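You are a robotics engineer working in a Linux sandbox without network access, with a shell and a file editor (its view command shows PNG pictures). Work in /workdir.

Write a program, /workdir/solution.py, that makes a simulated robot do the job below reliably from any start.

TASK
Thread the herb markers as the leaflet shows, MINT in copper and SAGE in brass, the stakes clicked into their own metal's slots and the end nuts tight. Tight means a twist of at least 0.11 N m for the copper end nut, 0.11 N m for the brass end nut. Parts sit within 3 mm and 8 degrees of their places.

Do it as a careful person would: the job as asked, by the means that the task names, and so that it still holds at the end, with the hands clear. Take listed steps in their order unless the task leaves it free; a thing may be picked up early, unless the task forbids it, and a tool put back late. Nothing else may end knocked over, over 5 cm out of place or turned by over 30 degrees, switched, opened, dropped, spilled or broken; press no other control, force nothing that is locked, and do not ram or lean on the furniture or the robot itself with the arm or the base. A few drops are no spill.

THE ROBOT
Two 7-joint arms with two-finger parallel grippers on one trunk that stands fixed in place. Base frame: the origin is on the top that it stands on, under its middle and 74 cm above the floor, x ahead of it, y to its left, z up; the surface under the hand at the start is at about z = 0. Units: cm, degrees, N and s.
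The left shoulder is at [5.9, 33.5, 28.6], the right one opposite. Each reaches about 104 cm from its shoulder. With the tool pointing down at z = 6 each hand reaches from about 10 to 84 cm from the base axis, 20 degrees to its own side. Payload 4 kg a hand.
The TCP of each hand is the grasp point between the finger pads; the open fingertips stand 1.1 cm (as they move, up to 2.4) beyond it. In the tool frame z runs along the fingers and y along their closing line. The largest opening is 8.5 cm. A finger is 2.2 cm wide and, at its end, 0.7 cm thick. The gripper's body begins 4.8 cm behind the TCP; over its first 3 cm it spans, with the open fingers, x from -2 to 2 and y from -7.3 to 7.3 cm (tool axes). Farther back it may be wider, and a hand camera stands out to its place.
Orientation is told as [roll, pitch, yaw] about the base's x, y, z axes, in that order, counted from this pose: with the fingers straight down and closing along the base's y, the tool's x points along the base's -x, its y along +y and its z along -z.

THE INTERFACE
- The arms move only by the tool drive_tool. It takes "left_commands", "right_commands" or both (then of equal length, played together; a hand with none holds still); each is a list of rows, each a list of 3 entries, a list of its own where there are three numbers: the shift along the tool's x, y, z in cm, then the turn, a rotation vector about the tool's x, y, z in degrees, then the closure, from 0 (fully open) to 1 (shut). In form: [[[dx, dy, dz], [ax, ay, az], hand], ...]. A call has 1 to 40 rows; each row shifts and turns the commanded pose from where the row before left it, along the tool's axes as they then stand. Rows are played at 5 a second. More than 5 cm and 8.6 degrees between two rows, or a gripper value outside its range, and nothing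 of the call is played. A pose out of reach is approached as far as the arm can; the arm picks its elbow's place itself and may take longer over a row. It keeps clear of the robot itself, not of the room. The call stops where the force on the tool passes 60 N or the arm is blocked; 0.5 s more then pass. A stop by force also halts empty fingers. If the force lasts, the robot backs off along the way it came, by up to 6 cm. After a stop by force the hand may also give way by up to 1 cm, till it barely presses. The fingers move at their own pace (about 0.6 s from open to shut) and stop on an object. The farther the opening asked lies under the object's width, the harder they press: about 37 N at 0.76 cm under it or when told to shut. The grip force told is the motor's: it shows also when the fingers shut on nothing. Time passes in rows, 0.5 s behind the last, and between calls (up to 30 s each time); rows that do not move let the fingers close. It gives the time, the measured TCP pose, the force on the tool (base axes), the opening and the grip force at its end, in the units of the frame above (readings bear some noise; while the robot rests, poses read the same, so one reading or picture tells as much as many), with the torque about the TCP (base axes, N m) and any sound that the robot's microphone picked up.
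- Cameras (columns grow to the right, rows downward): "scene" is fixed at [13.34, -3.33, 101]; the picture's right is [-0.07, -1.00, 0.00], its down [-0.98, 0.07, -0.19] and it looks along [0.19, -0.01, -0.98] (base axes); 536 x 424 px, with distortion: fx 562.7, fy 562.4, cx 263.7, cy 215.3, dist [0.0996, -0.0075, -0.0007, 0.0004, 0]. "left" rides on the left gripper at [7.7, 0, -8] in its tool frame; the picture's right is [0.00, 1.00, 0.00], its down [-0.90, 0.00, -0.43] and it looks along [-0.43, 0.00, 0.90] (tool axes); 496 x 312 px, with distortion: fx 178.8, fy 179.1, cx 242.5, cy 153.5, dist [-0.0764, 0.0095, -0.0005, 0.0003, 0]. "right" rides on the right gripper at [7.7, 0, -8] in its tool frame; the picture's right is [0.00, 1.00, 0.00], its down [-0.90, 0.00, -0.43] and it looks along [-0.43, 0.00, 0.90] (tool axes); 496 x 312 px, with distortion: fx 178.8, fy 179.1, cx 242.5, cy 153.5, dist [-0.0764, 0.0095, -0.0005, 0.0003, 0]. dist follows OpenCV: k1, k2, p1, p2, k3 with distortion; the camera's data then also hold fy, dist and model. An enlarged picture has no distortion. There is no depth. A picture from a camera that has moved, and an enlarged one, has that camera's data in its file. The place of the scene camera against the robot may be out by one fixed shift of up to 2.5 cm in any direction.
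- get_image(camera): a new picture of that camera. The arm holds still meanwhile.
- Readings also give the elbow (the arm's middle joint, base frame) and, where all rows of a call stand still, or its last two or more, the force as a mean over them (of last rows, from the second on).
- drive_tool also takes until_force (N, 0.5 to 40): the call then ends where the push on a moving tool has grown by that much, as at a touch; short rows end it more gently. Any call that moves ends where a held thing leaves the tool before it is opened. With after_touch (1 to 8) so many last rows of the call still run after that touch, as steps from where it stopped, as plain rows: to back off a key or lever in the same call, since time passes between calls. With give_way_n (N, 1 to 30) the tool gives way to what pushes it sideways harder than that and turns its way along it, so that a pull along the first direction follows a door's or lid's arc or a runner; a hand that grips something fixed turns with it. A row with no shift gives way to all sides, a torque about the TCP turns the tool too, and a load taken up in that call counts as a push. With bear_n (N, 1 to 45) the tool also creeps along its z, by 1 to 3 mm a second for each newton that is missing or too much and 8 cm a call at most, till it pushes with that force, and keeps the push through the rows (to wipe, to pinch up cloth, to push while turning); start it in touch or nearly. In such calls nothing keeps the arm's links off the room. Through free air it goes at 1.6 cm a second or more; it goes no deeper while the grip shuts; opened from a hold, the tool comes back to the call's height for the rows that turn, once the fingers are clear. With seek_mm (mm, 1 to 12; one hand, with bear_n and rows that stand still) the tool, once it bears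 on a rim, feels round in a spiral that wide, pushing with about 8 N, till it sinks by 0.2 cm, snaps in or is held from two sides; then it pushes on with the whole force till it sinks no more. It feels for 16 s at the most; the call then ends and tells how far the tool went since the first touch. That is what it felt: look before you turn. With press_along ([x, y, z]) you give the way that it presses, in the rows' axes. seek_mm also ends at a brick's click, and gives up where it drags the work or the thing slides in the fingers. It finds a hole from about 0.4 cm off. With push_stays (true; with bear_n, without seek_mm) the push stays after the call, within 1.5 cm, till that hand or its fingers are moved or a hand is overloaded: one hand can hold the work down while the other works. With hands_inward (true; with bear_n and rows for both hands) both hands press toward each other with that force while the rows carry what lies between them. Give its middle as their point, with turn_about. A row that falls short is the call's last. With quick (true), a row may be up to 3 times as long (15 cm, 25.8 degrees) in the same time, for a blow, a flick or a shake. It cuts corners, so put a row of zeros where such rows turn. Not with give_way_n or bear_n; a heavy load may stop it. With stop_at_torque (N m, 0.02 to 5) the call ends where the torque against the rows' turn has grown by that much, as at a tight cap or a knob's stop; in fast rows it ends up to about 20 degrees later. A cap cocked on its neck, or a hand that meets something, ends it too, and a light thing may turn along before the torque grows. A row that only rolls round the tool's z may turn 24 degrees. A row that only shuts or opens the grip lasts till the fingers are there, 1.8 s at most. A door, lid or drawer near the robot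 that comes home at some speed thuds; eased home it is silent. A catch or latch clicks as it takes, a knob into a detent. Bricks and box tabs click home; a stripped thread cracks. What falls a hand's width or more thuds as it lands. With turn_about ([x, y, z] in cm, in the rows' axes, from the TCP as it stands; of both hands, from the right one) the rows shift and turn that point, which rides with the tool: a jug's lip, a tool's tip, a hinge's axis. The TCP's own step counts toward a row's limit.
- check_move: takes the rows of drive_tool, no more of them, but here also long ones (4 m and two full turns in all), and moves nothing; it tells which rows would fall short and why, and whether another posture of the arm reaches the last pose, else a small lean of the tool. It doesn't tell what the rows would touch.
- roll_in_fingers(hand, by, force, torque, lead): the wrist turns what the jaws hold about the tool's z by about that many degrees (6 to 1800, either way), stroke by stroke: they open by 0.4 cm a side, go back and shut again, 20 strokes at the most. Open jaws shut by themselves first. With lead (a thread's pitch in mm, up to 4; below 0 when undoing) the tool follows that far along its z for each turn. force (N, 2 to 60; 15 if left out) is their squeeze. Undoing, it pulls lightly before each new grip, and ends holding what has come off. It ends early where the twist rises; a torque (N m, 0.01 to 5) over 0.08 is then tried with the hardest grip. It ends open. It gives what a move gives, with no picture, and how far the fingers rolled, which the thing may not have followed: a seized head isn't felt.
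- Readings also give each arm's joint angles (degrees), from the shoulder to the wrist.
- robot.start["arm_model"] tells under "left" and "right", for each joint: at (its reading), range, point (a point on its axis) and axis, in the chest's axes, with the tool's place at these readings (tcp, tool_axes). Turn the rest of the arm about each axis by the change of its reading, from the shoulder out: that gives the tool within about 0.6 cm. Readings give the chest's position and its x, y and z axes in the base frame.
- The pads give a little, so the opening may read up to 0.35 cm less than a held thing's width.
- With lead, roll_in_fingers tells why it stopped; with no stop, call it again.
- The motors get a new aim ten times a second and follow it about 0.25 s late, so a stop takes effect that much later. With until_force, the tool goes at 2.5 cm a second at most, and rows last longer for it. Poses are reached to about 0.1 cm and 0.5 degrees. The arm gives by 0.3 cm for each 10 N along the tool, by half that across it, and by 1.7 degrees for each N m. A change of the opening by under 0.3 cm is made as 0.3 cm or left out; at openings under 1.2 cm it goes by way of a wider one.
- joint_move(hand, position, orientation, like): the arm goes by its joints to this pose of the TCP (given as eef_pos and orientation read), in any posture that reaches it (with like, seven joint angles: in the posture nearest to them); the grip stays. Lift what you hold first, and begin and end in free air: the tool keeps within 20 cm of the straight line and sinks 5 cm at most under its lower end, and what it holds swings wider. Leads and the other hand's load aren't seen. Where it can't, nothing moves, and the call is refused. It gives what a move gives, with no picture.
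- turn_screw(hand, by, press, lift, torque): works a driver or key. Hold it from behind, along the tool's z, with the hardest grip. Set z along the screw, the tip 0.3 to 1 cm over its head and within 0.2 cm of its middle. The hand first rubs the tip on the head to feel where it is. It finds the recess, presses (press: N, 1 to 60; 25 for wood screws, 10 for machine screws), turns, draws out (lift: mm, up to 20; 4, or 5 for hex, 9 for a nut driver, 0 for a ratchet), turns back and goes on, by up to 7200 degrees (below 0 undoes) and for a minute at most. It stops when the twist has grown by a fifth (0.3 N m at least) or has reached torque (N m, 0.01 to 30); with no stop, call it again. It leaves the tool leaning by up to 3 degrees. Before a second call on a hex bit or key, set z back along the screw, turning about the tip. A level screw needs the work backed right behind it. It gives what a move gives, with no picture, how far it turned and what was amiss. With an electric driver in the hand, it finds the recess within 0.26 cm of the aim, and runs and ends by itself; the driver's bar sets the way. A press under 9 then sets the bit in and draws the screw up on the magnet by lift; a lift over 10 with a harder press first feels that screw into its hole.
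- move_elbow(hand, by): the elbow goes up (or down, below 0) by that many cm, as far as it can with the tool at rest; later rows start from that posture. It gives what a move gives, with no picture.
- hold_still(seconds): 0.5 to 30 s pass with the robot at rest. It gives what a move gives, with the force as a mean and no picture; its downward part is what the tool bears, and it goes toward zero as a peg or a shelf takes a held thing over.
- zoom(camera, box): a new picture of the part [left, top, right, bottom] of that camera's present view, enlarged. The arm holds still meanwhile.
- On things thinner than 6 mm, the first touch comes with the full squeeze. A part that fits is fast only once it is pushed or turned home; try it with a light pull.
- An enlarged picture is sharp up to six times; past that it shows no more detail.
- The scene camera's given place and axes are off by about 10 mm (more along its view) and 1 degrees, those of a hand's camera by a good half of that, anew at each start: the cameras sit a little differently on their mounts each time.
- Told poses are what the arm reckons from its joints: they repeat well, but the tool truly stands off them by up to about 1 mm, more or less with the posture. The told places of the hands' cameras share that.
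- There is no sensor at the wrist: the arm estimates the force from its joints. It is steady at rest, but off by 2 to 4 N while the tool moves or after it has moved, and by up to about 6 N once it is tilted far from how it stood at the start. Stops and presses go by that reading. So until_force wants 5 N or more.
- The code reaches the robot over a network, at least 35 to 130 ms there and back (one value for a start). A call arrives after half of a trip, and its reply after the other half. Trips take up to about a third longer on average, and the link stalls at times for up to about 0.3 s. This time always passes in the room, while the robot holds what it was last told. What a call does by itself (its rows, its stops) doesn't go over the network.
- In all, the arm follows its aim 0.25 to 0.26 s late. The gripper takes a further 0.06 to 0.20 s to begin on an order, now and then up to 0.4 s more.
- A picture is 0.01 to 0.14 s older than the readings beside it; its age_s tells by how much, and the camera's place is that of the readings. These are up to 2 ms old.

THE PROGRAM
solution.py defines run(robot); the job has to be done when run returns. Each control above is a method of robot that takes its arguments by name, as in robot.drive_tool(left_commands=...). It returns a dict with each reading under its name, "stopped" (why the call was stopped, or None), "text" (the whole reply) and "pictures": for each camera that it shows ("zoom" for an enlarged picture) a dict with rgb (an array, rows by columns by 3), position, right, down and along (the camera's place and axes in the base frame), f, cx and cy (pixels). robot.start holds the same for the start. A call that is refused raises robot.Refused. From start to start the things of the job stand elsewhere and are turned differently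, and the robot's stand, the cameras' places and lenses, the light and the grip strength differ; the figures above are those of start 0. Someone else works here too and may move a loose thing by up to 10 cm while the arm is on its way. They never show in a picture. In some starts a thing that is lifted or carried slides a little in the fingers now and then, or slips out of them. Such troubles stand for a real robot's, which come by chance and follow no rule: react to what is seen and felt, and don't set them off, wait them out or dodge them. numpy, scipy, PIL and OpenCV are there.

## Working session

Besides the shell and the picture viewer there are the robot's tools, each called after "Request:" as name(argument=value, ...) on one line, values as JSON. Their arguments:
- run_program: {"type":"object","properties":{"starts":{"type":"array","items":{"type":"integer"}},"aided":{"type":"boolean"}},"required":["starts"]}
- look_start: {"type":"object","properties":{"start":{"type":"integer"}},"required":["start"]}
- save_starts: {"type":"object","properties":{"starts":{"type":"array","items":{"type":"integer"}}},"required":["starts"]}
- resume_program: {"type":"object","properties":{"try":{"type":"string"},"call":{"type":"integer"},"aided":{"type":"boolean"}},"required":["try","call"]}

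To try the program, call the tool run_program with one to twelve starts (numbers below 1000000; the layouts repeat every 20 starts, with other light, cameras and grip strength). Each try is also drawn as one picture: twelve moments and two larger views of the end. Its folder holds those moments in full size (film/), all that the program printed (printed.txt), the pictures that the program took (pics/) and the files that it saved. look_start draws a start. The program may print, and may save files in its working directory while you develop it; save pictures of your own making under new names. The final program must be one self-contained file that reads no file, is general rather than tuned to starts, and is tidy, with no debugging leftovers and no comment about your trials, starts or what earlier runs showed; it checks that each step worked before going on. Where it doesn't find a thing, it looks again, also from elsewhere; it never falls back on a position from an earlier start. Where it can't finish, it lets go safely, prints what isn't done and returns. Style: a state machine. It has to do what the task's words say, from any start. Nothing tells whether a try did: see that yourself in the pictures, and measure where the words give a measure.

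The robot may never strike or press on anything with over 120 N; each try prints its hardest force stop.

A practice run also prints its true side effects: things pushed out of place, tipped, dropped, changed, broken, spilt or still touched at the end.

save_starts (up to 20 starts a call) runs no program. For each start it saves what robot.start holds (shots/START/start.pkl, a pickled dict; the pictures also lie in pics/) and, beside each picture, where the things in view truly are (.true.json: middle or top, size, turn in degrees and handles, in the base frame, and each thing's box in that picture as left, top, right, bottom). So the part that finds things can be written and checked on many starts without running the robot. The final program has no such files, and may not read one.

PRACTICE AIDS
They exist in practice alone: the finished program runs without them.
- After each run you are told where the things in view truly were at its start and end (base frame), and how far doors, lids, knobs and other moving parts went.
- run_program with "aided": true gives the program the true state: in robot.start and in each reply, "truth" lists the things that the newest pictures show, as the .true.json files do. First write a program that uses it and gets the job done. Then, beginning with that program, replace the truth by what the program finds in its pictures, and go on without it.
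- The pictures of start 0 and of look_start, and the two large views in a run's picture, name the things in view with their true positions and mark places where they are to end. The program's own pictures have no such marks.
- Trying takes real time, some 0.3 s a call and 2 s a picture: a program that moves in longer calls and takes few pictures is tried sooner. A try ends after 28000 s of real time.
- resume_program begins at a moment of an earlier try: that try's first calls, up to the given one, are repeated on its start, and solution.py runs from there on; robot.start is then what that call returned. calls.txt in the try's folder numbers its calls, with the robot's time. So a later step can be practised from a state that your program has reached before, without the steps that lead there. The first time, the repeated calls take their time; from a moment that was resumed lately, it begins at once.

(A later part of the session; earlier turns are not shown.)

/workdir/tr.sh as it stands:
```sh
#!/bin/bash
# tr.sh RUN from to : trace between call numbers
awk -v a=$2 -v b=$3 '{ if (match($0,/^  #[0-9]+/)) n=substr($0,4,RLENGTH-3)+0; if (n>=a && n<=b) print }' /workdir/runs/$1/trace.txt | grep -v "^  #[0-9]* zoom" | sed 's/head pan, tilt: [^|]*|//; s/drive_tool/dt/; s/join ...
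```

```bash
cd /workdir && ./tr.sh 036_start42 596 680 170
```

```text
  #596 t=1075 jm right  -> [ 22.92 -39.5    9.4 ] z[-0.29  0.17 -0.94] yaw -30 gap 3.29 F[ 2.8 -0.3  1.1] 
    follow: share 0.86 moved [-0.03  0.01 -0.01] 0.0 
  #598 t=1076 dt right  -> [ 21.84 -38.82   5.97] z[-0.3   0.17 -0.94] yaw -30 gap 3.29 F[1.8 1.5 1. ] 
  #599 t=1077 dt right {'until_force': 6.0} -> [ 21.06 -38.43   3.69] z[-0.3   0.17 -0.94] yaw -30 gap 3.29 F[2.5 0.7 1.2] 
  #600 t=1078 dt right  -> [ 21.06 -38.44   3.7 ] z[-0.3   0.17 -0.94] yaw -30 gap 1.67 F[2.5 0.6 1.3] 
    in_fingers: agree 0.74 held [-0.41  0.03  2.02] z[ 0.34 -0.   -0.94] change [-0.01  0.03  0.  ] 0.0 
  #602 t=1080 dt right  -> [ 21.07 -38.46  10.74] z[-0.3   0.17 -0.94] yaw -30 gap 1.67 F[ 2.3  2.8 -1.4] 
  cpu 3.8
== SET_DOWN after #602 t=1080 : copper end nut on the copper stake
  #603 t=1082 jm right  -> [ 38.12 -38.21   9.93] z[-0.17  0.29 -0.94] yaw -60 gap 1.67 F[1.  3.  0.3] 
    in_fingers: agree 0.75 held [-0.42  0.03  2.02] z[ 0.34  0.   -0.94] change [-0.01  0.    0.  ] 0.0 
  #605 t=1083 dt right  -> [ 38.12 -38.27   4.93] z[-0.17  0.3  -0.94] yaw -60 gap 1.67 F[ 2.   1.6 -0.7] 
  #606 t=1085 dt right {'until_force': 6.0} -> [ 38.14 -38.28   2.92] z[-0.17  0.3  -0.94] yaw -60 gap 1.67 F[1.9 1.8 1.6] 
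  #607 t=1086 dt right  -> [ 38.13 -38.28   2.93] z[-0.17  0.3  -0.94] yaw -60 gap 3.08 F[2.  1.8 1.9] 
  #608 t=1088 dt right  -> [ 38.13 -38.26   9.98] z[-0.17  0.29 -0.94] yaw -60 gap 3.08 F[ 1.9  0.8 -0.8] 
== FIND_PART after #608 t=1088 : copper end nut on the copper stake
  #609 t=1093 jm right  -> [ 40.43 -45.49  13.44] z[-0.  0. -1.] yaw -135 gap 3.08 F[1.6 3.2 0.4] 
  #611 t=1094 dt right  -> [ 30.5  -35.61  13.48] z[ 0.  0. -1.] yaw -135 gap 3.08 F[ 2.   0.  -0.3] 
    recognise: [ 38.02 -38.01   0.88] floors [0.0] -> copper end nut [ 38.02 -38.05   0.93] z[-0. -0.  1.] head -0.0 level True 
  cpu 3.4
== FIND_PART after #612 t=1094 : copper end nut on the copper stake
== PICK_PART after #612 t=1094 : copper end nut on the copper stake
    plan_grasp: right cost 0.1 tool z[ 0.  0. -1.] y[1. 0. 0.] opening 3.3 held [0.   0.   1.81] z[-0. -0. -1.]
  #613 t=1099 dt right  -> [ 30.55 -35.62  13.45] z[-0.  0. -1.] yaw -135 gap 3.36 F[ 2.  -0.1 -0.2] 
  #614 t=1102 jm right  -> [ 38.01 -38.     8.72] z[ 0. -0. -1.] yaw -90 gap 3.36 F[0.3 1.2 0.6] 
    follow: share 0.70 moved [0.   0.03 0.  ] -0.0 
  #616 t=1102 dt right  -> [ 37.99 -37.97   5.07] z[ 0. -0. -1.] yaw -90 gap 3.36 F[1.5 0.3 0.4] 
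  #617 t=1104 dt right {'until_force': 6.0} -> [ 37.97 -37.96   2.65] z[ 0. -0. -1.] yaw -90 gap 3.36 F[1.7 1.5 1. ] 
  #618 t=1105 dt right  -> [ 38.02 -38.01   2.68] z[ 0. -0. -1.] yaw -90 gap 1.6 F[1.9 1.4 1.3] 
    in_fingers: agree 0.62 held [-0.04  0.02  1.81] z[-0. -0. -1.] change [-0.04  0.02 -0.  ] 0.0 
  #620 t=1107 dt right  -> [ 37.96 -37.95   9.76] z[-0. -0. -1.] yaw -90 gap 1.6 F[ 2.   1.4 -0.3] 
== THREAD after #620 t=1107 : copper end nut on the copper stake
  #621 t=1111 jm right  -> [ 30.35 -12.49  28.56] z[ 0.29 -0.04 -0.96] yaw 13 gap 1.6 F[ 1.6 -0.2 -1.7] 
  #622 t=1113 jm right  -> [26.82 -2.26 23.46] z[ 0.  0. -1.] yaw 45 gap 1.6 F[4.  0.1 0.7] 
    track_jig: moved 0.06129490258161517 share 0.88 [23.48 -5.35  7.4 ] z[0. 0. 1.] head 43.6
    in_fingers: agree 0.63 held [-0.25  0.08  1.85] z[ 0.12 -0.   -0.99] change [-0.21  0.06  0.04] 6.7 
  #625 t=1114 dt right  -> [26.77 -2.35 21.78] z[-0.08 -0.09 -0.99] yaw 45 gap 1.6 F[2.1 0.3 1.1] 
    foot go [-0.01 -0.03 11.61] off aim [ 0.01 -0.03  0.01] 0.17
  #626 t=1115 dt right  -> [26.69 -2.3  21.06] z[-0.08 -0.08 -0.99] yaw 45 gap 1.6 F[ 1.9  2.1 -0.3] 
    foot go [-0.04  0.08 10.9 ] off aim [-0.06 -0.    0.01] 0.23
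  #627 t=1117 dt right {'until_force': 6.0} -> [26.71 -2.34 20.27] z[-0.08 -0.08 -0.99] yaw 45 gap 1.6 F[2.3 1.7 1.8] stopped in row 6 (right hand): the force on the tool
    foot feel [-0.05  0.03 10.11] off aim [0. 0. 0.] 0.0
== START_NUT after #627 t=1117 : copper end nut on the copper stake
  #628 t=1125 dt right {'turn_about': [-0.25, 0.08, 1.85], 'bear_n': 5, 'press_along': [-0.12, -0.0, 0.99]} -> [26.73 -2.19 20.25] z[ 0.06 -0.1  -0.99] yaw 117 gap 1.6 F[
  #629 t=1127 dt right  -> [26.72 -2.22 20.24] z[ 0.05 -0.1  -0.99] yaw 117 gap 3.0 F[1.7 0.8 0.2] heard: thud, thud
  #630 t=1128 dt right  -> [26.77 -2.23 24.14] z[ 0.06 -0.1  -0.99] yaw 117 gap 3.0 F[ 2.   2.1 -1.1] 
== CHECK after #630 t=1128 : copper end nut on the copper stake
  #631 t=1129 dt right  -> [29.54 -7.49 24.86] z[ 0.06 -0.1  -0.99] yaw 117 gap 3.0 F[ 3.   1.5 -0.1] 
    track_jig: moved 0.015301343163104929 share 0.94 [23.49 -5.34  7.4 ] z[0. 0. 1.] head 43.6
    on_axis: share 0.23 None
== CHECK after #633 t=1129 : copper end nut on the copper stake
  #634 t=1134 jm right  -> [30.65 -2.2  34.27] z[-0.42 -0.   -0.91] yaw -180 gap 3.0 F[ 1.   2.7 -0.6] 
    track_jig: moved 0.04579163644456735 share 0.93 [23.52 -5.34  7.4 ] z[0. 0. 1.] head 43.5
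    on_axis: share 0.10 None
== CHECK after #636 t=1134 : copper end nut on the copper stake
  #637 t=1139 jm right  -> [26.81 -6.09 34.2 ] z[ 0.    0.42 -0.91] yaw 90 gap 3.0 F[ 1.  -0.9  1.2] 
    track_jig: moved 0.04809390711893488 share 0.92 [23.53 -5.37  7.4 ] z[0. 0. 1.] head 43.6
    on_axis: share 0.17 None
== CHECK after #639 t=1139 : copper end nut on the copper stake
  #640 t=1144 jm right  -> [30.65 -2.23 34.31] z[-0.42  0.   -0.91] yaw -180 gap 3.0 F[3.4 0.2 0.1] 
    track_jig: moved 0.0447821256850275 share 0.93 [23.53 -5.34  7.4 ] z[0. 0. 1.] head 43.5
    on_axis: share 0.10 None
  SETBACK not to be seen: copper end nut on the copper stake
== RECOVER after #642 t=1144 : copper end nut on the copper stake
== SEARCH after #642 t=1144 : copper end nut on the copper stake
  #643 t=1149 jm right  -> [ 38.06 -30.16  30.65] z[ 0.   -0.19 -0.98] yaw 90 gap 3.0 F[ 1.8  1.6 -0.7] 
    take_in: stakes {} spots (33,52 S ) (32,-3 R ) (32,41 co) (30,41 S ) (29,43 N ) (28,47 N ) (27,16 O ) (27,10 R ) (25,-47 gl) (21,-18 br!) (28,-1 co) (28,45 N ) (26,-1
== FIND_PART after #644 t=1149 : copper end nut on the copper stake
  #645 t=1152 jm right  -> [ 39.99 -40.04  31.99] z[-0.  0. -1.] yaw 60 gap 3.0 F[1.  0.5 0.5] 
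  #646 t=1155 jm left  -> [27.51  8.91 19.54] z[-0.18 -0.18 -0.97] yaw 45 gap 0.0 F[1.6 1.5 0.1] 
  #648 t=1157 dt left  -> [37.45 -0.98 19.52] z[-0.19 -0.18 -0.97] yaw 45 gap 0.0 F[ 0.7  1.1 -0.5] 
    recognise: [27.71 -0.76  8.3 ] floors [7.4] -> None 
  cpu 3.2
== FIND_PART after #649 t=1157 : copper end nut on the copper stake
== SEARCH after #649 t=1157 : copper end nut on the copper stake
  #650 t=1164 jm left  -> [40.07 39.98 31.99] z[ 0. -0. -1.] yaw 60 gap 0.0 F[ 1.1  0.9 -1.2] 
  #651 t=1166 jm right  -> [ 41.99 -32.18  30.66] z[-0.   -0.19 -0.98] yaw 90 gap 3.0 F[1.  0.6 3. ] 
    take_in: stakes {} spots (33,52 S ) (32,-3 R ) (32,41 co) (30,41 S ) (29,43 N ) (28,47 N ) (27,16 O ) (27,10 R ) (25,-47 gl) (21,-18 br!) (28,-1 co) (28,45 N ) (26,-1
== FIND_PART after #652 t=1166 : copper end nut on the copper stake
  #653 t=1174 jm right  -> [ 26.66 -23.93  14.81] z[-0.18 -0.18 -0.97] yaw -135 gap 3.0 F[2.2 1.5 0.9] 
  #655 t=1176 dt right  -> [ 16.73 -13.98  14.76] z[-0.18 -0.19 -0.97] yaw -135 gap 3.0 F[ 2.1  0.1 -0.1] 
    recognise: [ 21.87 -18.81   1.7 ] floors [0.0, 0.8] -> brass end nut [ 21.13 -17.96   0.79] z[0.18 0.98 0.  ] head -10.4 level True 
  cpu 4.9
== FIND_PART after #656 t=1176 : copper end nut on the copper stake
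  #657 t=1182 jm right  -> [ 15.76 -15.71  17.83] z[-0.21 -0.12 -0.97] yaw -157 gap 3.0 F[ 2.4  2.2 -1.2] 
  #658 t=1186 jm right  -> [ 39.99 -40.03  31.99] z[ 0.  0. -1.] yaw 90 gap 3.0 F[1.8 2.8 1.1] 
  #659 t=1196 jm left  -> [34.48 33.08 13.5 ] z[-0.  0. -1.] yaw -135 gap 0.0 F[0.3 3.2 1.7] 
  #661 t=1198 dt left  -> [24.58 42.94 13.49] z[ 0.  0. -1.] yaw -135 gap 0.0 F[ 0.3 -1.1 -1.2] 
    recognise: [32.01 40.61  0.9 ] floors [0.0] -> None 
  cpu 4.5
== FIND_PART after #662 t=1198 : copper end nut on the copper stake
  #663 t=1208 jm left  -> [16.05 -1.08 19.54] z[ 0.18 -0.18 -0.97] yaw 135 gap 0.0 F[ 1.5  2.  -1.4] 
  #665 t=1210 dt left  -> [25.95  8.85 19.55] z[ 0.18 -0.19 -0.97] yaw 135 gap 0.0 F[-1.   1.5 -0.3] 
    recognise: [25.73 -0.83  8.3 ] floors [7.4] -> None 
== FIND_PART after #666 t=1210 : copper end nut on the copper stake
== SEARCH after #666 t=1210 : copper end nut on the copper stake
  #667 t=1214 jm left  -> [40.   39.97 32.05] z[-0. -0. -1.] yaw -120 gap 0.0 F[ 0.7  0.5 -0.9] 
  #668 t=1227 jm right  -> [ 29.74 -37.97  35.66] z[-0.19  0.   -0.98] yaw -0 gap 3.0 F[ 2.6  1.6 -0.4] 
    take_in: stakes {} spots (33,52 S ) (32,-3 R ) (32,41 co) (30,41 S ) (29,43 N ) (28,47 N ) (27,16 O ) (27,10 R ) (28,-1 co) (28,45 N ) (26,-1 co) (21,-18 br!) (35,-14
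== FIND_PART after #669 t=1227 : copper end nut on the copper stake
  #670 t=1232 jm right  -> [38.83 -6.54 13.51] z[ 0.   -0.01 -1.  ] yaw 0 gap 3.0 F[ 2.1 -0.2 -1.5] 
  #672 t=1234 dt right  -> [ 38.74 -20.6   13.51] z[ 0. -0. -1.] yaw 0 gap 3.0 F[ 0.7  1.4 -0.1] 
    recognise: [ 35.26 -13.57   0.9 ] floors [0.0] -> copper end nut [ 35.54 -13.05   0.82] z[-0.5   0.87  0.  ] head 30.0 level True 
== FIND_PART after #673 t=1234 : copper end nut on the copper stake
== PICK_PART after #673 t=1234 : copper end nut on the copper stake
    plan_grasp: right None
  #674 t=1243 jm right  -> [ 37.23 -22.58  17.45] z[ 0.03  0.06 -1.  ] yaw -21 gap 3.0 F[ 2.3  1.8 -0.6] 
  #675 t=1245 jm right  -> [ 40.01 -40.01  32.04] z[ 0.  0. -1.] yaw -90 gap 3.0 F[ 2.9  0.4 -0.5] 
    plan_grasp: left None
  SETBACK there is no way to grasp the copper end nut
  cpu 11.0
== RECOVER after #675 t=1245 : copper end nut on the copper stake
== SEARCH after #675 t=1245 : copper end nut on the copper stake
  #676 t=1253 jm right  -> [ 45.37 -17.45  38.06] z[ 0.04  0.12 -0.99] yaw -28 gap 3.0 F[3.1 0.4 0.2] 
  #677 t=1255 jm right  -> [ 41.33 -13.07  35.65] z[-0.19  0.   -0.98] yaw 0 gap 3.0 F[ 2.2 -0.2  0.7] 
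    take_in: stakes {} spots (33,52 S ) (32,-3 R ) (32,41 co) (30,41 S ) (29,43 N ) (28,47 N ) (27,16 O ) (27,10 R ) (28,-1 co) (28,45 N ) (26,-1 co) (21,-18 br!) (36,-13
== FIND_PART after #678 t=1255 : copper end nut on the copper stake
  #679 t=1258 jm right  -> [39.22 -5.98 29.94] z[-0. -0. -1.] yaw 0 gap 3.0 F[ 2.3  0.4 -0.7] 
  #680 t=1260 jm right  -> [39.1  -6.08 13.38] z[ 0.  0. -1.] yaw -0 gap 3.0 F[1.4 0.8 0.8] 
```

```bash
cd /workdir && python3 show.py runs/036_start42 3 0.8 619 624 632 635 671 673 && ls v/ | head; cat show.py | head -40
```

```text
a.png
a.txt
b.png
b.txt
glass.png
m.png
m1.png
m82.png
m88.png
nut.png
# show.py RUNDIR cols scale n1 n2 ... : logged pictures with fitted outlines
from lib import *
import sys
d=readlog(os.path.basename(sys.argv[1])); ims=[]
for l in d['log']:
    if any(str(l['n'])==t or l['tag'].endswith('_'+t) for t in sys.argv[4:]):
        e=Eye(l['mount']); e.error=l['eye']; v=View(l['pic'],e,l['tool'],[s.moved(l['tool']) for s in hand_screens(l['gap'])])
        im=bgr(v.rgb)
        for name,F in l.get('drawn',[]): overlay(v,globals()[name],F,im=im)
        cv2.putText(im,l['tag'],(4,16),0,.6,(0,255,255),2); ims.append(im)
montage(ims,'v/m.png',int(sys.argv[2]),float(sys.argv[3]))
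```

```bash
cd /workdir && cat dev/k_bench.py && cat dev/c_room.py && cat dev/x_log.py | head -120
```

```text
# ---------------------------------------------------------------- what is known of the bench

WORKSPACE = [TABLE, Block.between((-50, 55, 0), (100, 90, 150))]
UNKNOWN = Block.between((10, -70, 0), (70, 70, 20))


class Spot:
    """Something bead-sized. Its kind and pose are known once it has been looked at closely."""

    def __init__(self, place, tint, contrast=1.0):
        self.place, self.tint, self.faintness = place, tint, max(1 - contrast / 0.3, 0)
        self.kind = self.frame = None
        self.looks, self.grasps = [], []

    def doubt(self, kind):
        """How unlikely it is that a closer look will show this kind of part."""
        return kind.unlike(self.tint) + 1.5 * self.faintness + 1.2 * len(self.looks) + 2.0 * (self.kind is not None)

    def block(self):
        if self.kind is None:
            return Block(pose(place=self.place), (0, 0, 0), 1.35)
        if self.kind.letter:
            return Block(self.frame, (0.8, 0.8, 0.8), 0.25)
        return Block(self.frame, (0, 0, self.kind.half - 0.5), self.kind.radius + 0.15)


class Bench:
    """The things on the table; it tells the rig what is in the way of its arms and cameras."""

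    def __init__(self, rig):
        self.rig, self.jig, self.leaflet, self.back_wall, self.cloths = rig, None, [], [], []
        self.boards, self.stakes, self.stacks, self.spots = {}, {}, {}, []
        rig.things = {"workspace": WORKSPACE, "unknown": [UNKNOWN]}

    def seat(self, metal):
        return self.jig @ pose(place=(SLOT_OFFSET if metal == "copper" else -SLOT_OFFSET, 0, 0))

    def stack_height(self, metal):
        return COLLAR + sum(2 * kind.half for kind in self.stacks[metal])

    def board_blocks(self, spare=0.0):
        return [Block.between((-x - spare, -y - spare, -5), (x + spare, y + spare, 0), self.boards[side])
                for side, (x, y) in BOARD_HALVES.items()]

    def publish(self):
        rails = [Block.between((x - 0.7, -1.3, 0), (x + 0.7, 8.7, 1.9), self.boards["right"]) for x in (4.5, -5.0)]
        jig = [Block.between((-8.15, -3.35, -JIG_TOP), (8.15, 3.35, 0), self.jig),
               Block.between((-9, -4.7, -JIG_TOP), (9, 4.7, 0.6 - JIG_TOP), self.jig)]
        things = {"workspace": WORKSPACE + self.back_wall, "boards": self.board_blocks(0.25), "rails": rails,
                  "jig": jig, "leaflet": self.leaflet, "cloths": self.cloths}
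        things.update({spot: [spot.block()] for spot in self.spots})
        for metal, frame in self.stakes.items():
            things[metal] = [Block.between((-0.7, -0.1, -BLADE), (0.7, 0.1, 0), frame, 0.2),
                             Block.between((0, 0, 0), (0, 0, ROD_TIP), frame, 0.45),
                             Block(frame @ pose(place=Z * COLLAR / 2), (0, 0, 0), 1.2)]
        for metal in self.stacks:
            things[metal] = [Block.between((0, 0, 0), (0, 0, ROD_TIP - 0.2), self.seat(metal), 0.3),
                             Block.between((-1, -1, 0), (1, 1, self.stack_height(metal)), self.seat(metal))]
        self.rig.things = things
        self.rig.screens = [Block.between((-7.9, -3.1, -JIG_TOP), (7.9, 3.1, -0.15), self.jig), *self.leaflet,
                            *(block for metal in self.stacks for block in things[metal])]

    def edge_distance(self, points):
        """How far points lie outside the nearer board, seen from above."""
        flat = np.asarray(points) * (1, 1, 0) - 2.5 * Z
        return np.min([block.distance(flat) for block in self.board_blocks()], axis=0)

    def floors(self, point):
        """The heights of what a part at this place may lie on."""
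        if point[2] > JIG_TOP:
            return [JIG_TOP]
        outside = self.edge_distance(point)
        return [0.0] if outside > 1.7 else [BOARD_TOP] if outside < -0.6 else [0.0, BOARD_TOP]

    # --- taking in pictures

    def find_fixtures(self, overviews, wide_views):
        jig, share = find_level(JIG, overviews, (8, -35), (60, 35), JIG_TOP, np.arange(0, 180, 3))
        if share < 0.65:
            raise Setback("the jig is not to be seen")
        self.jig = copper_first(jig, overviews)
        if not self.find_surroundings(overviews, wide_views):
            raise Setback("a board or the leaflet is not to be seen")

    def find_surroundings(self, overviews, wide_views):
        """Finds the boards, the leaflet and the cloths; tells whether they were to be seen."""
        boards = {side: find_board(side, overviews) for side in HANDS}
        leaflet, contrast = find_leaflet(wide_views)
        if min(share for _, share in boards.values()) < 0.6 or contrast < 0.08:
            return False
        self.boards = {side: frame for side, (frame, _) in boards.items()}
        self.leaflet = [Block.between((0, -21, 0), (20, 21, 30.6), leaflet, 0.5)]
        self.back_wall = [Block.between((leaflet[0, 3] + 18, -150, 0), (150, 150, 150))]
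        self.publish()
        self.cloths = [Heaps(overviews + wide_views, self.rig.screens + self.board_blocks())]
        self.publish()
        return True

    def track_jig(self, view):
        """Follows the jig in a new picture; gives how far a corner of it has moved, or None if it is not seen."""
        seeds = [self.jig @ pose(place=shift) for shift in grid((0, -0.35, 0.35), (0, -0.35, 0.35), [0])]
        jig, share = best_fit(JIG, seeds, [view], (0.3, 0.3, 0.001, 0.001, 0.001, 1), (0.25, 0.12, 0.06, 0.04))
        if share < JIG_MATCH:
            middle, yaws = self.jig[:2, 3], heading(self.jig[:3, 0]) + np.arange(-90, 90, 3)
            jig, share = find_level(JIG, [view], middle - 22, middle + 22, JIG_TOP, yaws)
            if share < 0.5:
                return None
        moved = np.linalg.norm(carry(jig, JIG_CORNERS) - carry(self.jig, JIG_CORNERS), axis=1).max()
        self.jig = jig
        self.publish()
        return moved

    def track_boards(self, view):
        for side, (x, y) in BOARD_HALVES.items():
            if view.shows(carry(self.boards[side], grid((-x, 0, x), (-y, 0, y), [0]))).mean() > 0.7:
                frame, share = find_board(side, [view])
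                if share > 0.7:
                    self.boards[side] = frame

    def note_stake(self, metal, frame):
        """Takes down where a loose stake lies; with no pose, its place is not known any more."""
        self.stakes.pop(metal, None)
        if frame is not None:
            self.stakes[metal] = frame
        self.publish()

    def take_in(self, view, middle, stake_height):
        """Brings the loose things up to date from an overview round a place."""
        low, high = np.maximum(middle[:2] - 32, LOW), np.minimum(middle[:2] + 32, HIGH)
        for metal in (metal for metal in WORDS if metal not in self.stacks):
            known, found = self.stakes.get(metal), stake_in(view, metal, low, high, stake_height)
            if known is None:
                self.note_stake(metal, found)
            elif found is None:
                self.note_stake(metal, None if view.shows(carry(known, STAKE_LINE)).all() else known)
            elif np.abs(carry(found, STAKE_ENDS) - carry(known, STAKE_ENDS)).max() > 2:
                self.note_stake(metal, found)
        solid = self.rig.blocks(but=("workspace", "boards", *self.spots))
        fresh = []
        for place, colour, contrast in spots_in(view, low, high, 1.6):
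            floor = max(self.floors(place))
            place = place + (view.place - place) * (floor + 1.2 - place[2]) / (view.place[2] - place[2]) - 0.3 * Z
            if min(block.distance(place + 0.6 * Z) for block in solid) > 0.45:
                fresh.append(Spot(place, tint_of(colour), contrast))
        for place, colour, _ in spots_in(view, self.jig[:2, 3] - 12, self.jig[:2, 3] + 12, JIG_TOP + 0.9):
            x, y, _ = np.abs(carry(inverse(self.jig), place))
            if x < 7.5 and y < 2.8 and np.hypot(x - SLOT_OFFSET, y) > 1.7:
                fresh.append(Spot(place, tint_of(colour), 0.0))
        kept = []
        for spot in self.spots:
            twins = [new for new in fresh if np.linalg.norm(new.place - spot.place) < 1.3]
            slanted = angle_between(view.place - spot.place, Z) > 24
            if twins and np.linalg.norm(twins[0].tint - spot.tint) < 0.25:
                fresh = [new for new in fresh if new not in twins]
                spot.faintness = min(spot.faintness, twins[0].faintness)
                kept.append(spot)
            elif not view.shows(spot.place + grid((-2, 0, 2), (-2, 0, 2), [0])).all():
                kept.append(spot)
            elif slanted and np.linalg.norm(tint_at([view], spot.place + 0.3 * Z) - spot.tint) < 0.3:
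                kept.append(spot)
        lying = [block for metal in self.stakes for block in self.rig.things[metal]]
        self.spots = [spot for spot in kept + fresh if all(block.distance(spot.place + Z) > 1.5 for block in lying)]
        self.publish()

    def likeliest(self, kind, patience):
        """The spot to try for a kind of part; with more patience, less likely ones are looked at, and more often."""
        known = [spot for spot in self.spots if spot.kind is kind]
        if known:
            return min(known, key=lambda spot: len(spot.grasps))
        open_spots = [spot for spot in self.spots if spot.doubt(kind) < 2.3 + patience]
        return min(open_spots, key=lambda spot: spot.doubt(kind), default=None)

    def identify(self, spot, views):
        floors = self.floors(spot.place)
        found = recognise(views, spot.place, spot.tint, floors)
        solid = [block for name in ("jig", *self.stacks) for block in self.rig.things[name]]
        if found and min(block.distance(found[1][:3, 3]) for block in solid) > 0.45:
            spot.kind, frame, level = found
            depth = spot.kind.depth(frame[2, :3])
            if level:
                frame[2, 3] = min(floors, key=lambda floor: abs(floor + depth - frame[2, 3] - 0.1)) + depth
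            spot.frame, spot.place = spot.kind.righted(frame, Z), frame[:3, 3]
            self.spots = [other for other in self.spots
                          if other is spot or np.linalg.norm(other.place - spot.place) > 2.0]
            self.publish()

    def add(self, spot):
        self.spots.append(spot)
        self.publish()

    def remove(self, spot):
        self.spots = [other for other in self.spots if other is not spot]
        self.publish()

    def free_places(self, near):
        """Places where a part can be put down and picked up again from straight above, with their costs."""
        places = grid(np.arange(14, 50, 2.0), np.arange(-42, 43, 2.0), [0.0])
        outside = self.edge_distance(places)
        places[outside < 0, 2] = BOARD_TOP
        room = np.min([block.distance(places + Z) for block in self.rig.blocks(but=("workspace", "boards"))], axis=0)
        from_jig = self.rig.things["jig"][0].distance(places + Z)
        from_arms = np.minimum(*(np.linalg.norm((places - self.rig.arms[h].shoulder)[:, :2], axis=1) for h in HANDS))
        costs = np.linalg.norm((places - near)[:, :2], axis=1) / 25
        costs += np.maximum(5 - room, 0) / 2 + np.maximum(9 - from_jig, 0) / 3
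        costs += np.maximum(3.5 - np.abs(outside), 0) / 2 + np.maximum(14 - TRUNK[1].distance(places + Z), 0) / 4
        costs[(room < 2.6) | (np.abs(outside) < 2.2) | (from_arms < 28)] = np.inf
        chosen = []
        while len(chosen) < 24 and np.isfinite(costs.min()):
            chosen.append((costs.min(), places[costs.argmin()]))
            costs[np.linalg.norm(places - chosen[-1][1], axis=1) < 4.5] = np.inf
        return chosen


# ---------------------------------------------------------------- room to move in

class Block:
    """A box with rounded edges; with zero sides it is a capsule or a ball."""

    def __init__(self, frame, half, radius=0.0):
        self.frame, self.half, self.radius = frame, np.array(half, float), radius

    @classmethod
    def between(cls, low, high, frame=np.eye(4), radius=0.0):
        low, high = np.array(low, float), np.array(high, float)
        return cls(frame @ pose(place=(low + high) / 2), np.abs(high - low) / 2, radius)

    @classmethod
    def capsule(cls, a, b, radius):
        a, b = np.array(a, float), np.array(b, float)
        return cls(pose(swing(Z, b - a), (a + b) / 2), (0, 0, np.linalg.norm(b - a) / 2), radius)

    def moved(self, frame):
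        return Block(frame @ self.frame, self.half, self.radius)

    def distance(self, points):
        over = np.abs((points - self.frame[:3, 3]) @ self.frame[:3, :3]) - self.half
        return np.linalg.norm(np.maximum(over, 0), axis=-1) + np.minimum(over.max(axis=-1), 0) - self.radius

    def hides(self, eye, points):
        """Which of the points lie behind or in this block as seen from the eye."""
        back, half = inverse(self.frame), self.half + self.radius
        start = carry(back, eye)
        rays = carry(back, points) - start
        rays[np.abs(rays) < 1e-9] = 1e-9
        a, b = (-half - start) / rays, (half - start) / rays
        enters, leaves = np.minimum(a, b).max(axis=-1), np.maximum(a, b).min(axis=-1)
        return (enters < leaves) & (enters < 1) & (leaves > 0)


OPEN = 8.5
PAD_HALF, PAD_THICK = 1.1, 0.75
PALM = -4.8
CAMERA = np.array([7.7, 0.0, -8.0])


def fingertip(gap):
    """How far the fingertips stand beyond the TCP at an opening."""
    return 5.7 * np.sqrt(1 - (gap / 11.4 - 0.105) ** 2) - 3.28


def hand_balls(gap):
    """The hand as rows of x, y, z and radius in the tool frame."""
    tip, inner = fingertip(gap), gap / 2
    pad = grid(np.linspace(-PAD_HALF, PAD_HALF, 5), (inner, inner + PAD_THICK),
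               tip - np.array([0, 0.4, 0.9, 1.5, 2.2, 3.0]), [0.0])
    knuckle, elbow = np.array([0, inner + 1.1, tip - 4.3, 1.1]), np.array([0, 4.6 + 0.15 * gap, -6.5, 1.5])
    link = np.linspace(knuckle, elbow, 4)
    half = np.vstack([pad, link + (0.7, 0, 0, 0), link - (0.7, 0, 0, 0),
                      [(0, 1.2, -6.9, 2.1), (0, 3.4, -7.5, 2.1), (6.0, 2.4, -15.7, 2.8)]])
    body = [(8.4, 0, -9.9, 2.4), (5.5, 0, -11, 2.0), (-3.6, 0, -10.5, 2.2), (0, 0, -11.5, 4.1)]
    wrist = [(0, 0, z, 4.6) for z in (-16, -21, -26)]
    return np.vstack([half, half * (1, -1, 1, 1), body, wrist])


def hand_blocks(gap):
    """The hand and wrist as an obstacle for the other arm."""
    tip, outer = fingertip(gap), gap / 2 + PAD_THICK
    return [Block.between((-PAD_HALF, -outer, tip), (PAD_HALF, outer, tip - 3.5)),
            Block.between((-1, -outer - 1.5, tip - 4.2), (1, outer + 1.5, -5), radius=1.0),
            Block.between((-1, -6.3, -5.5), (1, 6.3, -9), radius=1.0),
            Block.between((0, -2.5, -10), (8.4, 2.5, -16), radius=2.5), Block.capsule((0, 0, -11), (0, 0, -31), 5)]


def hand_screens(gap):
    """Blocks that cover what the hand hides from its own camera."""
    tip, inner = fingertip(gap), gap / 2
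    blocks = [Block.between((-2.1, -7.5, -10), (2.1, 7.5, PALM + 0.1))]
    for side in (1, -1):
        blocks += [Block.between((-1.17, side * (inner + 0.04), tip + 0.07), (1.17, side * (inner + 0.9), tip - 3.8)),
                   Block.between((-2.0, side * (inner - 0.1), tip - 3.7), (2.0, side * (inner + 4.5), PALM))]
    return blocks


def clearance(balls, blocks):
    """The least distance from rows of balls (the last two axes) to any of the blocks."""
    gaps = [(block.distance(balls[..., :3]) - balls[..., 3]).min(axis=-1) for block in blocks]
    return np.min(gaps, axis=0) if gaps else np.full(balls.shape[:-2], 99.0)


def place_balls(frames, balls):
    frames = np.asarray(frames).reshape(-1, 4, 4)
    centres = balls[:, :3] @ frames[:, :3, :3].transpose(0, 2, 1) + frames[:, None, :3, 3]
    return np.concatenate([centres, np.broadcast_to(balls[:, 3:], centres.shape[:2] + (1,))], axis=-1)


def arm_balls(arm, joints):
    """The outer half of the upper arm, the forearm and the wrist, for rows of joint angles."""
    elbows, wrists, _ = arm.forward(joints)
    upper = np.linspace((arm.shoulder + elbows) / 2, elbows, 4, axis=1)
    centres = np.concatenate([upper, np.linspace(elbows, wrists, 7, axis=1)[:, 1:]], axis=1)
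    return np.concatenate([centres, np.full(centres.shape[:2] + (1,), 5.5)], axis=-1)


TABLE = Block.between((-60, -150, -20), (150, 150, 0))
TRUNK = [Block.capsule((-2, 0, 0), (-2, 0, 110), 4.0), Block.between((-10, -4.5, 0), (7, 4.5, 13))]


# ======== dev harness
import pickle, time, traceback, zlib, base64
np.set_printoptions(precision=2,suppress=True,linewidth=200)
class D:
    n=0; log=[]; truth={}; state=''; job=None; out=None; marks={}; fixed={}; last=[]
def say(*a):
    print(*a,file=D.out); D.out.flush()
def delta(F,F2): d=inverse(F)@F2; return np.r_[d[:3,3],np.degrees(Rotation.from_matrix(d[:3,:3]).as_rotvec())]
def near_truth(p):
    ts=[t for t in D.last if 'centre' in t and 'board' not in t['name'] and 'stake' not in t['name']]
    if not ts: return ''
    t=min(ts,key=lambda t:np.linalg.norm(np.array(t['centre'])-p)); return f"[truth {t['name']} err {p-np.array(t['centre'])} yaw {t.get('yaw')}]"
def flush():
    for l in D.log: pickle.dump(l,D.stream)
    D.log.clear(); D.stream.flush()
_call=Rig.call
def call(self,name,**k):
    D.n+=1; c0=time.process_time()
    try: r=_call(self,name,**k)
    except Setback as e: say(f'  #{D.n} {name} REFUSED {e} {k}'); D.n-=1; raise
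    h=k.get('hand') or k.get('camera') or ('left' if 'left_commands' in k else 'right')
    if name in('zoom','get_image'):
        D.last=r.get('truth') or []
        pic=dict(r['pictures']['zoom' if name=='zoom' else h]); pic['rgb']=np.asarray(pic['rgb'],np.uint8)
        flush(); D.log.append(dict(tag=f'{D.n}_{D.state}',n=D.n,hand=h,pic=pic,tool=self.tool(h),gap=self.gap(h),joints=self.joints(h),eye=self.eyes[h].error,mount=self.eyes[h].mount,truth=r.get('truth')))
        say(f'  #{D.n} {name} {h}')
    else:
        extra=[l for l in r['text'].split('\n') if l and not l.startswith(('left_','right_','chest','time_s','left joints','right joints','truth'))]
        o={a:(np.round(b,2).tolist() if not isinstance(b,str) else b) for a,b in k.items() if a not in('left_commands','right_commands','hand','position','orientation','like')}
        T=self.tool(h); say(f"  #{D.n} t={r['time_s']:.0f} {name} {h} {o or ''} -> {T[:3,3]} z{T[:3,2]} yaw {heading(-T[:3,0]):.0f} gap {self.gap(h)} F{self.force(h)}",' | '.join(extra)[:300])
    return r
Rig.call=call
def snapshot(j,state):
    r,b=j.rig,j.bench
    if b.jig is None or j.uncalibrated: return
    D.fixed.update(model=r.state['arm_model'],cloth=b.cloths[0].outside.astype(np.float16),leaflet=b.leaflet[0].frame,mounts={h:r.eyes[h].mount for h in HANDS})
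    sp=[dict(place=s.place,tint=s.tint,faintness=s.faintness,kind=s.kind and s.kind.name,frame=s.frame,looks=list(s.looks),grasps=list(s.grasps)) for s in b.spots+([j.spot] if j.spot else [])]
    if D.n not in D.marks or state not in('RECOVER','WITHDRAW'): D.marks[D.n]=pickle.dumps(dict(state=state,readings={k:v for k,v in r.state.items() if k not in('pictures','text','truth','arm_model')},eyes={h:r.eyes[h].error for h in HANDS},met=r.met,aims=r.aims,closures=r.closures,loads=r.loads,jig=b.jig,boards=b.boards,stakes=b.stakes,
        stacks={m:[k.name for k in ks] for m,ks in b.stacks.items()},spots=sp,spot=(b.spots.index(j.spot) if j.spot in b.spots else -1) if j.spot else None,steps=len(j.steps),
        hold=j.hold and vars(j.hold),job={k:v for k,v in vars(j).items() if isinstance(v,(int,float,str,np.ndarray,dict,type(None))) and k not in('hold','spot')},failed=j.failed.name))
def restore(j,m,fixed):
    r,b=j.rig,j.bench; K={k.name:k for k in KINDS}
    for h in HANDS: r.eyes[h].error=m['eyes'][h]; r.eyes[h].mount=fixed['mounts'][h]
    r.met=m.get('met',r.met); r.aims,r.closures,r.loads,b.jig,b.boards,b.stakes=[m[k] for k in('aims','closures','loads','jig','boards','stakes')]
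    b.stacks={a:[K[n] for n in ks] for a,ks in m['stacks'].items()}
    b.leaflet=[Block(fixed['leaflet'],(10,21,15.3),.5)]; b.back_wall=[Block.between((carry(fixed['leaflet'],(-10,0,-15.3))[0]+18,-150,0),(150,150,150))]; H=Heaps.__new__(Heaps); H.corner=HIGH+12; H.outside=fixed['cloth'].astype(float); b.cloths=[H]
    sp=[]
    for d in m['spots']:
        s=Spot(d['place'],d['tint']); s.kind=K.get(d['kind']); s.faintness=d.get('faintness',0); s.frame,s.looks,s.grasps=d['frame'],d['looks'],d['grasps']; sp.append(s)
    b.spots=sp[:-1] if m['spot'] is not None else sp; j.spot=None if m['spot'] is None else sp[m['spot']]
    j.steps=j.steps[len(j.steps)-m['steps']:]; j.uncalibrated=[]; vars(j).update(m['job']); j.failed=State[m['failed']]
    if m['hold']: j.hold=Hold.__new__(Hold); vars(j.hold).update(m['hold'])
    b.publish()
def wrap_state(name):
    f=getattr(Job,name)
    def g(self):
        D.state=name; D.job=self; snapshot(self,name.upper()); c=time.process_time()
        say(f"== {name.upper()} after #{D.n} t={self.rig.state['time_s']:.0f} :",self.describe(self.step) if self.steps else '')
        try: return f(self)
        except Setback as e: say('  SETBACK',e); raise
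        finally:
            if time.process_time()-c>3: say(f'  cpu {time.process_time()-c:.1f}')
    setattr(Job,name,g)
for s_ in State:
    if s_ is not State.END: wrap_state(s_.name.lower())
def spy(name,tell,owner=None):
    f=getattr(owner,name) if owner else globals()[name]
    def g(*a,**k):
        r=f(*a,**k)
        try: say('   ',name+':',tell(r,*a,**k))
        except Exception as e: say('   ',name,'spy failed',repr(e))
        return r
    setattr(owner,name,g) if owner else globals().__setitem__(name,g)
_fit=fit
def fit(*a,**k):
    r=_fit(*a,**k); D.share=r[1]; return r
_best_fit=best_fit
def best_fit(*a,**k):
    r=_best_fit(*a,**k); D.share=r[1]; return r
def drawn(shape,F):
    if D.log and F is not None: D.log[-1].setdefault('drawn',[]).append((next(n for n in('JIG','STAKE','GLASS','NUT','CUBE') if globals()[n] is shape),F))
    return ''
def tf(F): return f'{F[:3,3]} z{F[:3,2]} head {heading(F[:3,0]):.1f}'
spy('settle_eye',lambda r,views,jig:'None' if r is None else f'{tf(r)} eye {delta(np.eye(4),views[0].eye.error)}')
spy('recognise',lambda r,v,p,t,fl:f'{p} floors {fl} -> '+('None '+near_truth(p) if r is None else f'{r[0].name} {tf(r[1])} level {r[2]} {near_truth(r[1][:3,3])}'+drawn(r[0].shape,r[1])))
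spy('follow',lambda r,k,F,v,*a:f'share {D.share:.2f} '+('None' if r is None else f'moved {r[:3,3]-F[:3,3]} {wrap(heading(r[:3,0])-heading(F[:3,0])):.1f} {near_truth(r[:3,3])}'+drawn(k.shape,r)))
spy('in_fingers',lambda r,k,F,v,*a:'None' if r is None else f'agree {agreement(k.shape,r,v):.2f} held {(inverse(v.tool)@r)[:3,3]} z{(inverse(v.tool)@r)[:3,2]} change {v.tool[:3,:3].T@(r-F)[:3,3]} {turn_between(r,F):.1f} {near_truth(r[:3,3])}'+drawn(k.shape,r))
for n_ in('offered_stake','hanging_stake'): spy(n_,lambda r,F,v,*a:f'share {D.share:.2f} '+('None' if r is None else f'change {delta(F,r)} foot moved {carry(r,-BLADE*Z)-carry(F,-BLADE*Z)}'+drawn(STAKE,r)))
spy('locate_stake',lambda r,m,g,v:'None' if r is None else f'{tf(r)} moved {r[:3,3]-g[:3,3]}'+drawn(STAKE,r))
spy('on_axis',lambda r,k,F,v,*a:f'share {D.share:.2f} '+('None' if r is None else f'letter {k and k.letter and round(letter_match(k.letter,r,v),2)} off {delta(F,r)} {near_truth(r[:3,3])}'+drawn(k.shape if k else STAKE,r)))
spy('plan_grasp',lambda r,rig,h,s:f'{h} '+('None' if r is None else f'cost {r.cost:.1f} tool z{r.tool[:3,2]} y{r.tool[:3,1]} opening {r.opening:.1f} held {r.held[:3,3]} z{r.held[:3,2]}'))
spy('track_jig',lambda r,b,v:f'moved {r} share {D.share:.2f} {tf(b.jig)}'+drawn(JIG,b.jig),Bench)
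spy('take_in',lambda r,b,v,m,h:f'stakes { {k:f[:3,3] for k,f in b.stakes.items()} } spots '+' '.join(f"({s.place[0]:.0f},{s.place[1]:.0f} {(s.kind or min(KINDS,key=lambda k:k.unlike(s.tint))).name[:2]}{'!' if s.kind else ''})" for s in b.spots),Bench)
spy('find_fixtures',lambda r,b,*a:f'jig {tf(b.jig)} boards {[tf(f) for f in b.boards.values()]} leaflet {b.leaflet[0].frame[:3,3]}',Bench)
_go=Rig.go; _feel=Job.feel_to
def foot(j,tag):
    if D.state in('insert','thread') and j.hold:
        F=inverse(j.bench.seat(j.step.metal))@j.held_pose(); k=j.step.kind
        say('    foot',tag,carry(F,(-k.half*np.sign(F[2,2]) if k else -BLADE)*Z),'off aim',(j.rig.tool(j.hand)-j.rig.aims[j.hand])[:3,3],round(turn_between(j.rig.tool(j.hand),j.rig.aims[j.hand]),2))
def go(self,*a,**k): _go(self,*a,**k); foot(D.job,'go')
def feel(self,*a,**k): r=_feel(self,*a,**k); foot(self,'feel'); return r
Rig.go=go; Job.feel_to=feel
RESUME=None
def run(robot):
    D.out=open('trace.txt','w'); D.stream=open('stream.pkl','wb')
    try:
        if RESUME:
            n,m,fixed=pickle.loads(zlib.decompress(base64.b64decode(RESUME))); m=pickle.loads(m); D.n=n+2
            pics={h:robot.get_image(camera=h) for h in HANDS}
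            robot.start={'arm_model':fixed['model'],**robot.start,**pics['right'],'pictures':{h:pics[h]['pictures'][h] for h in HANDS}}
            job=Job(robot); restore(job,m,fixed); job.run(State[m['state']])
        else: Job(robot).run()
    except Exception: traceback.print_exc(file=D.out); raise
    finally:
        flush(); say('peak MB',__import__('resource').getrusage(0).ru_maxrss//1000,'cpu',round(time.process_time())); D.out.close(); pickle.dump(dict(log=D.log,marks=D.marks,fixed=D.fixed,truth={}),open('log.pkl','wb'))
```

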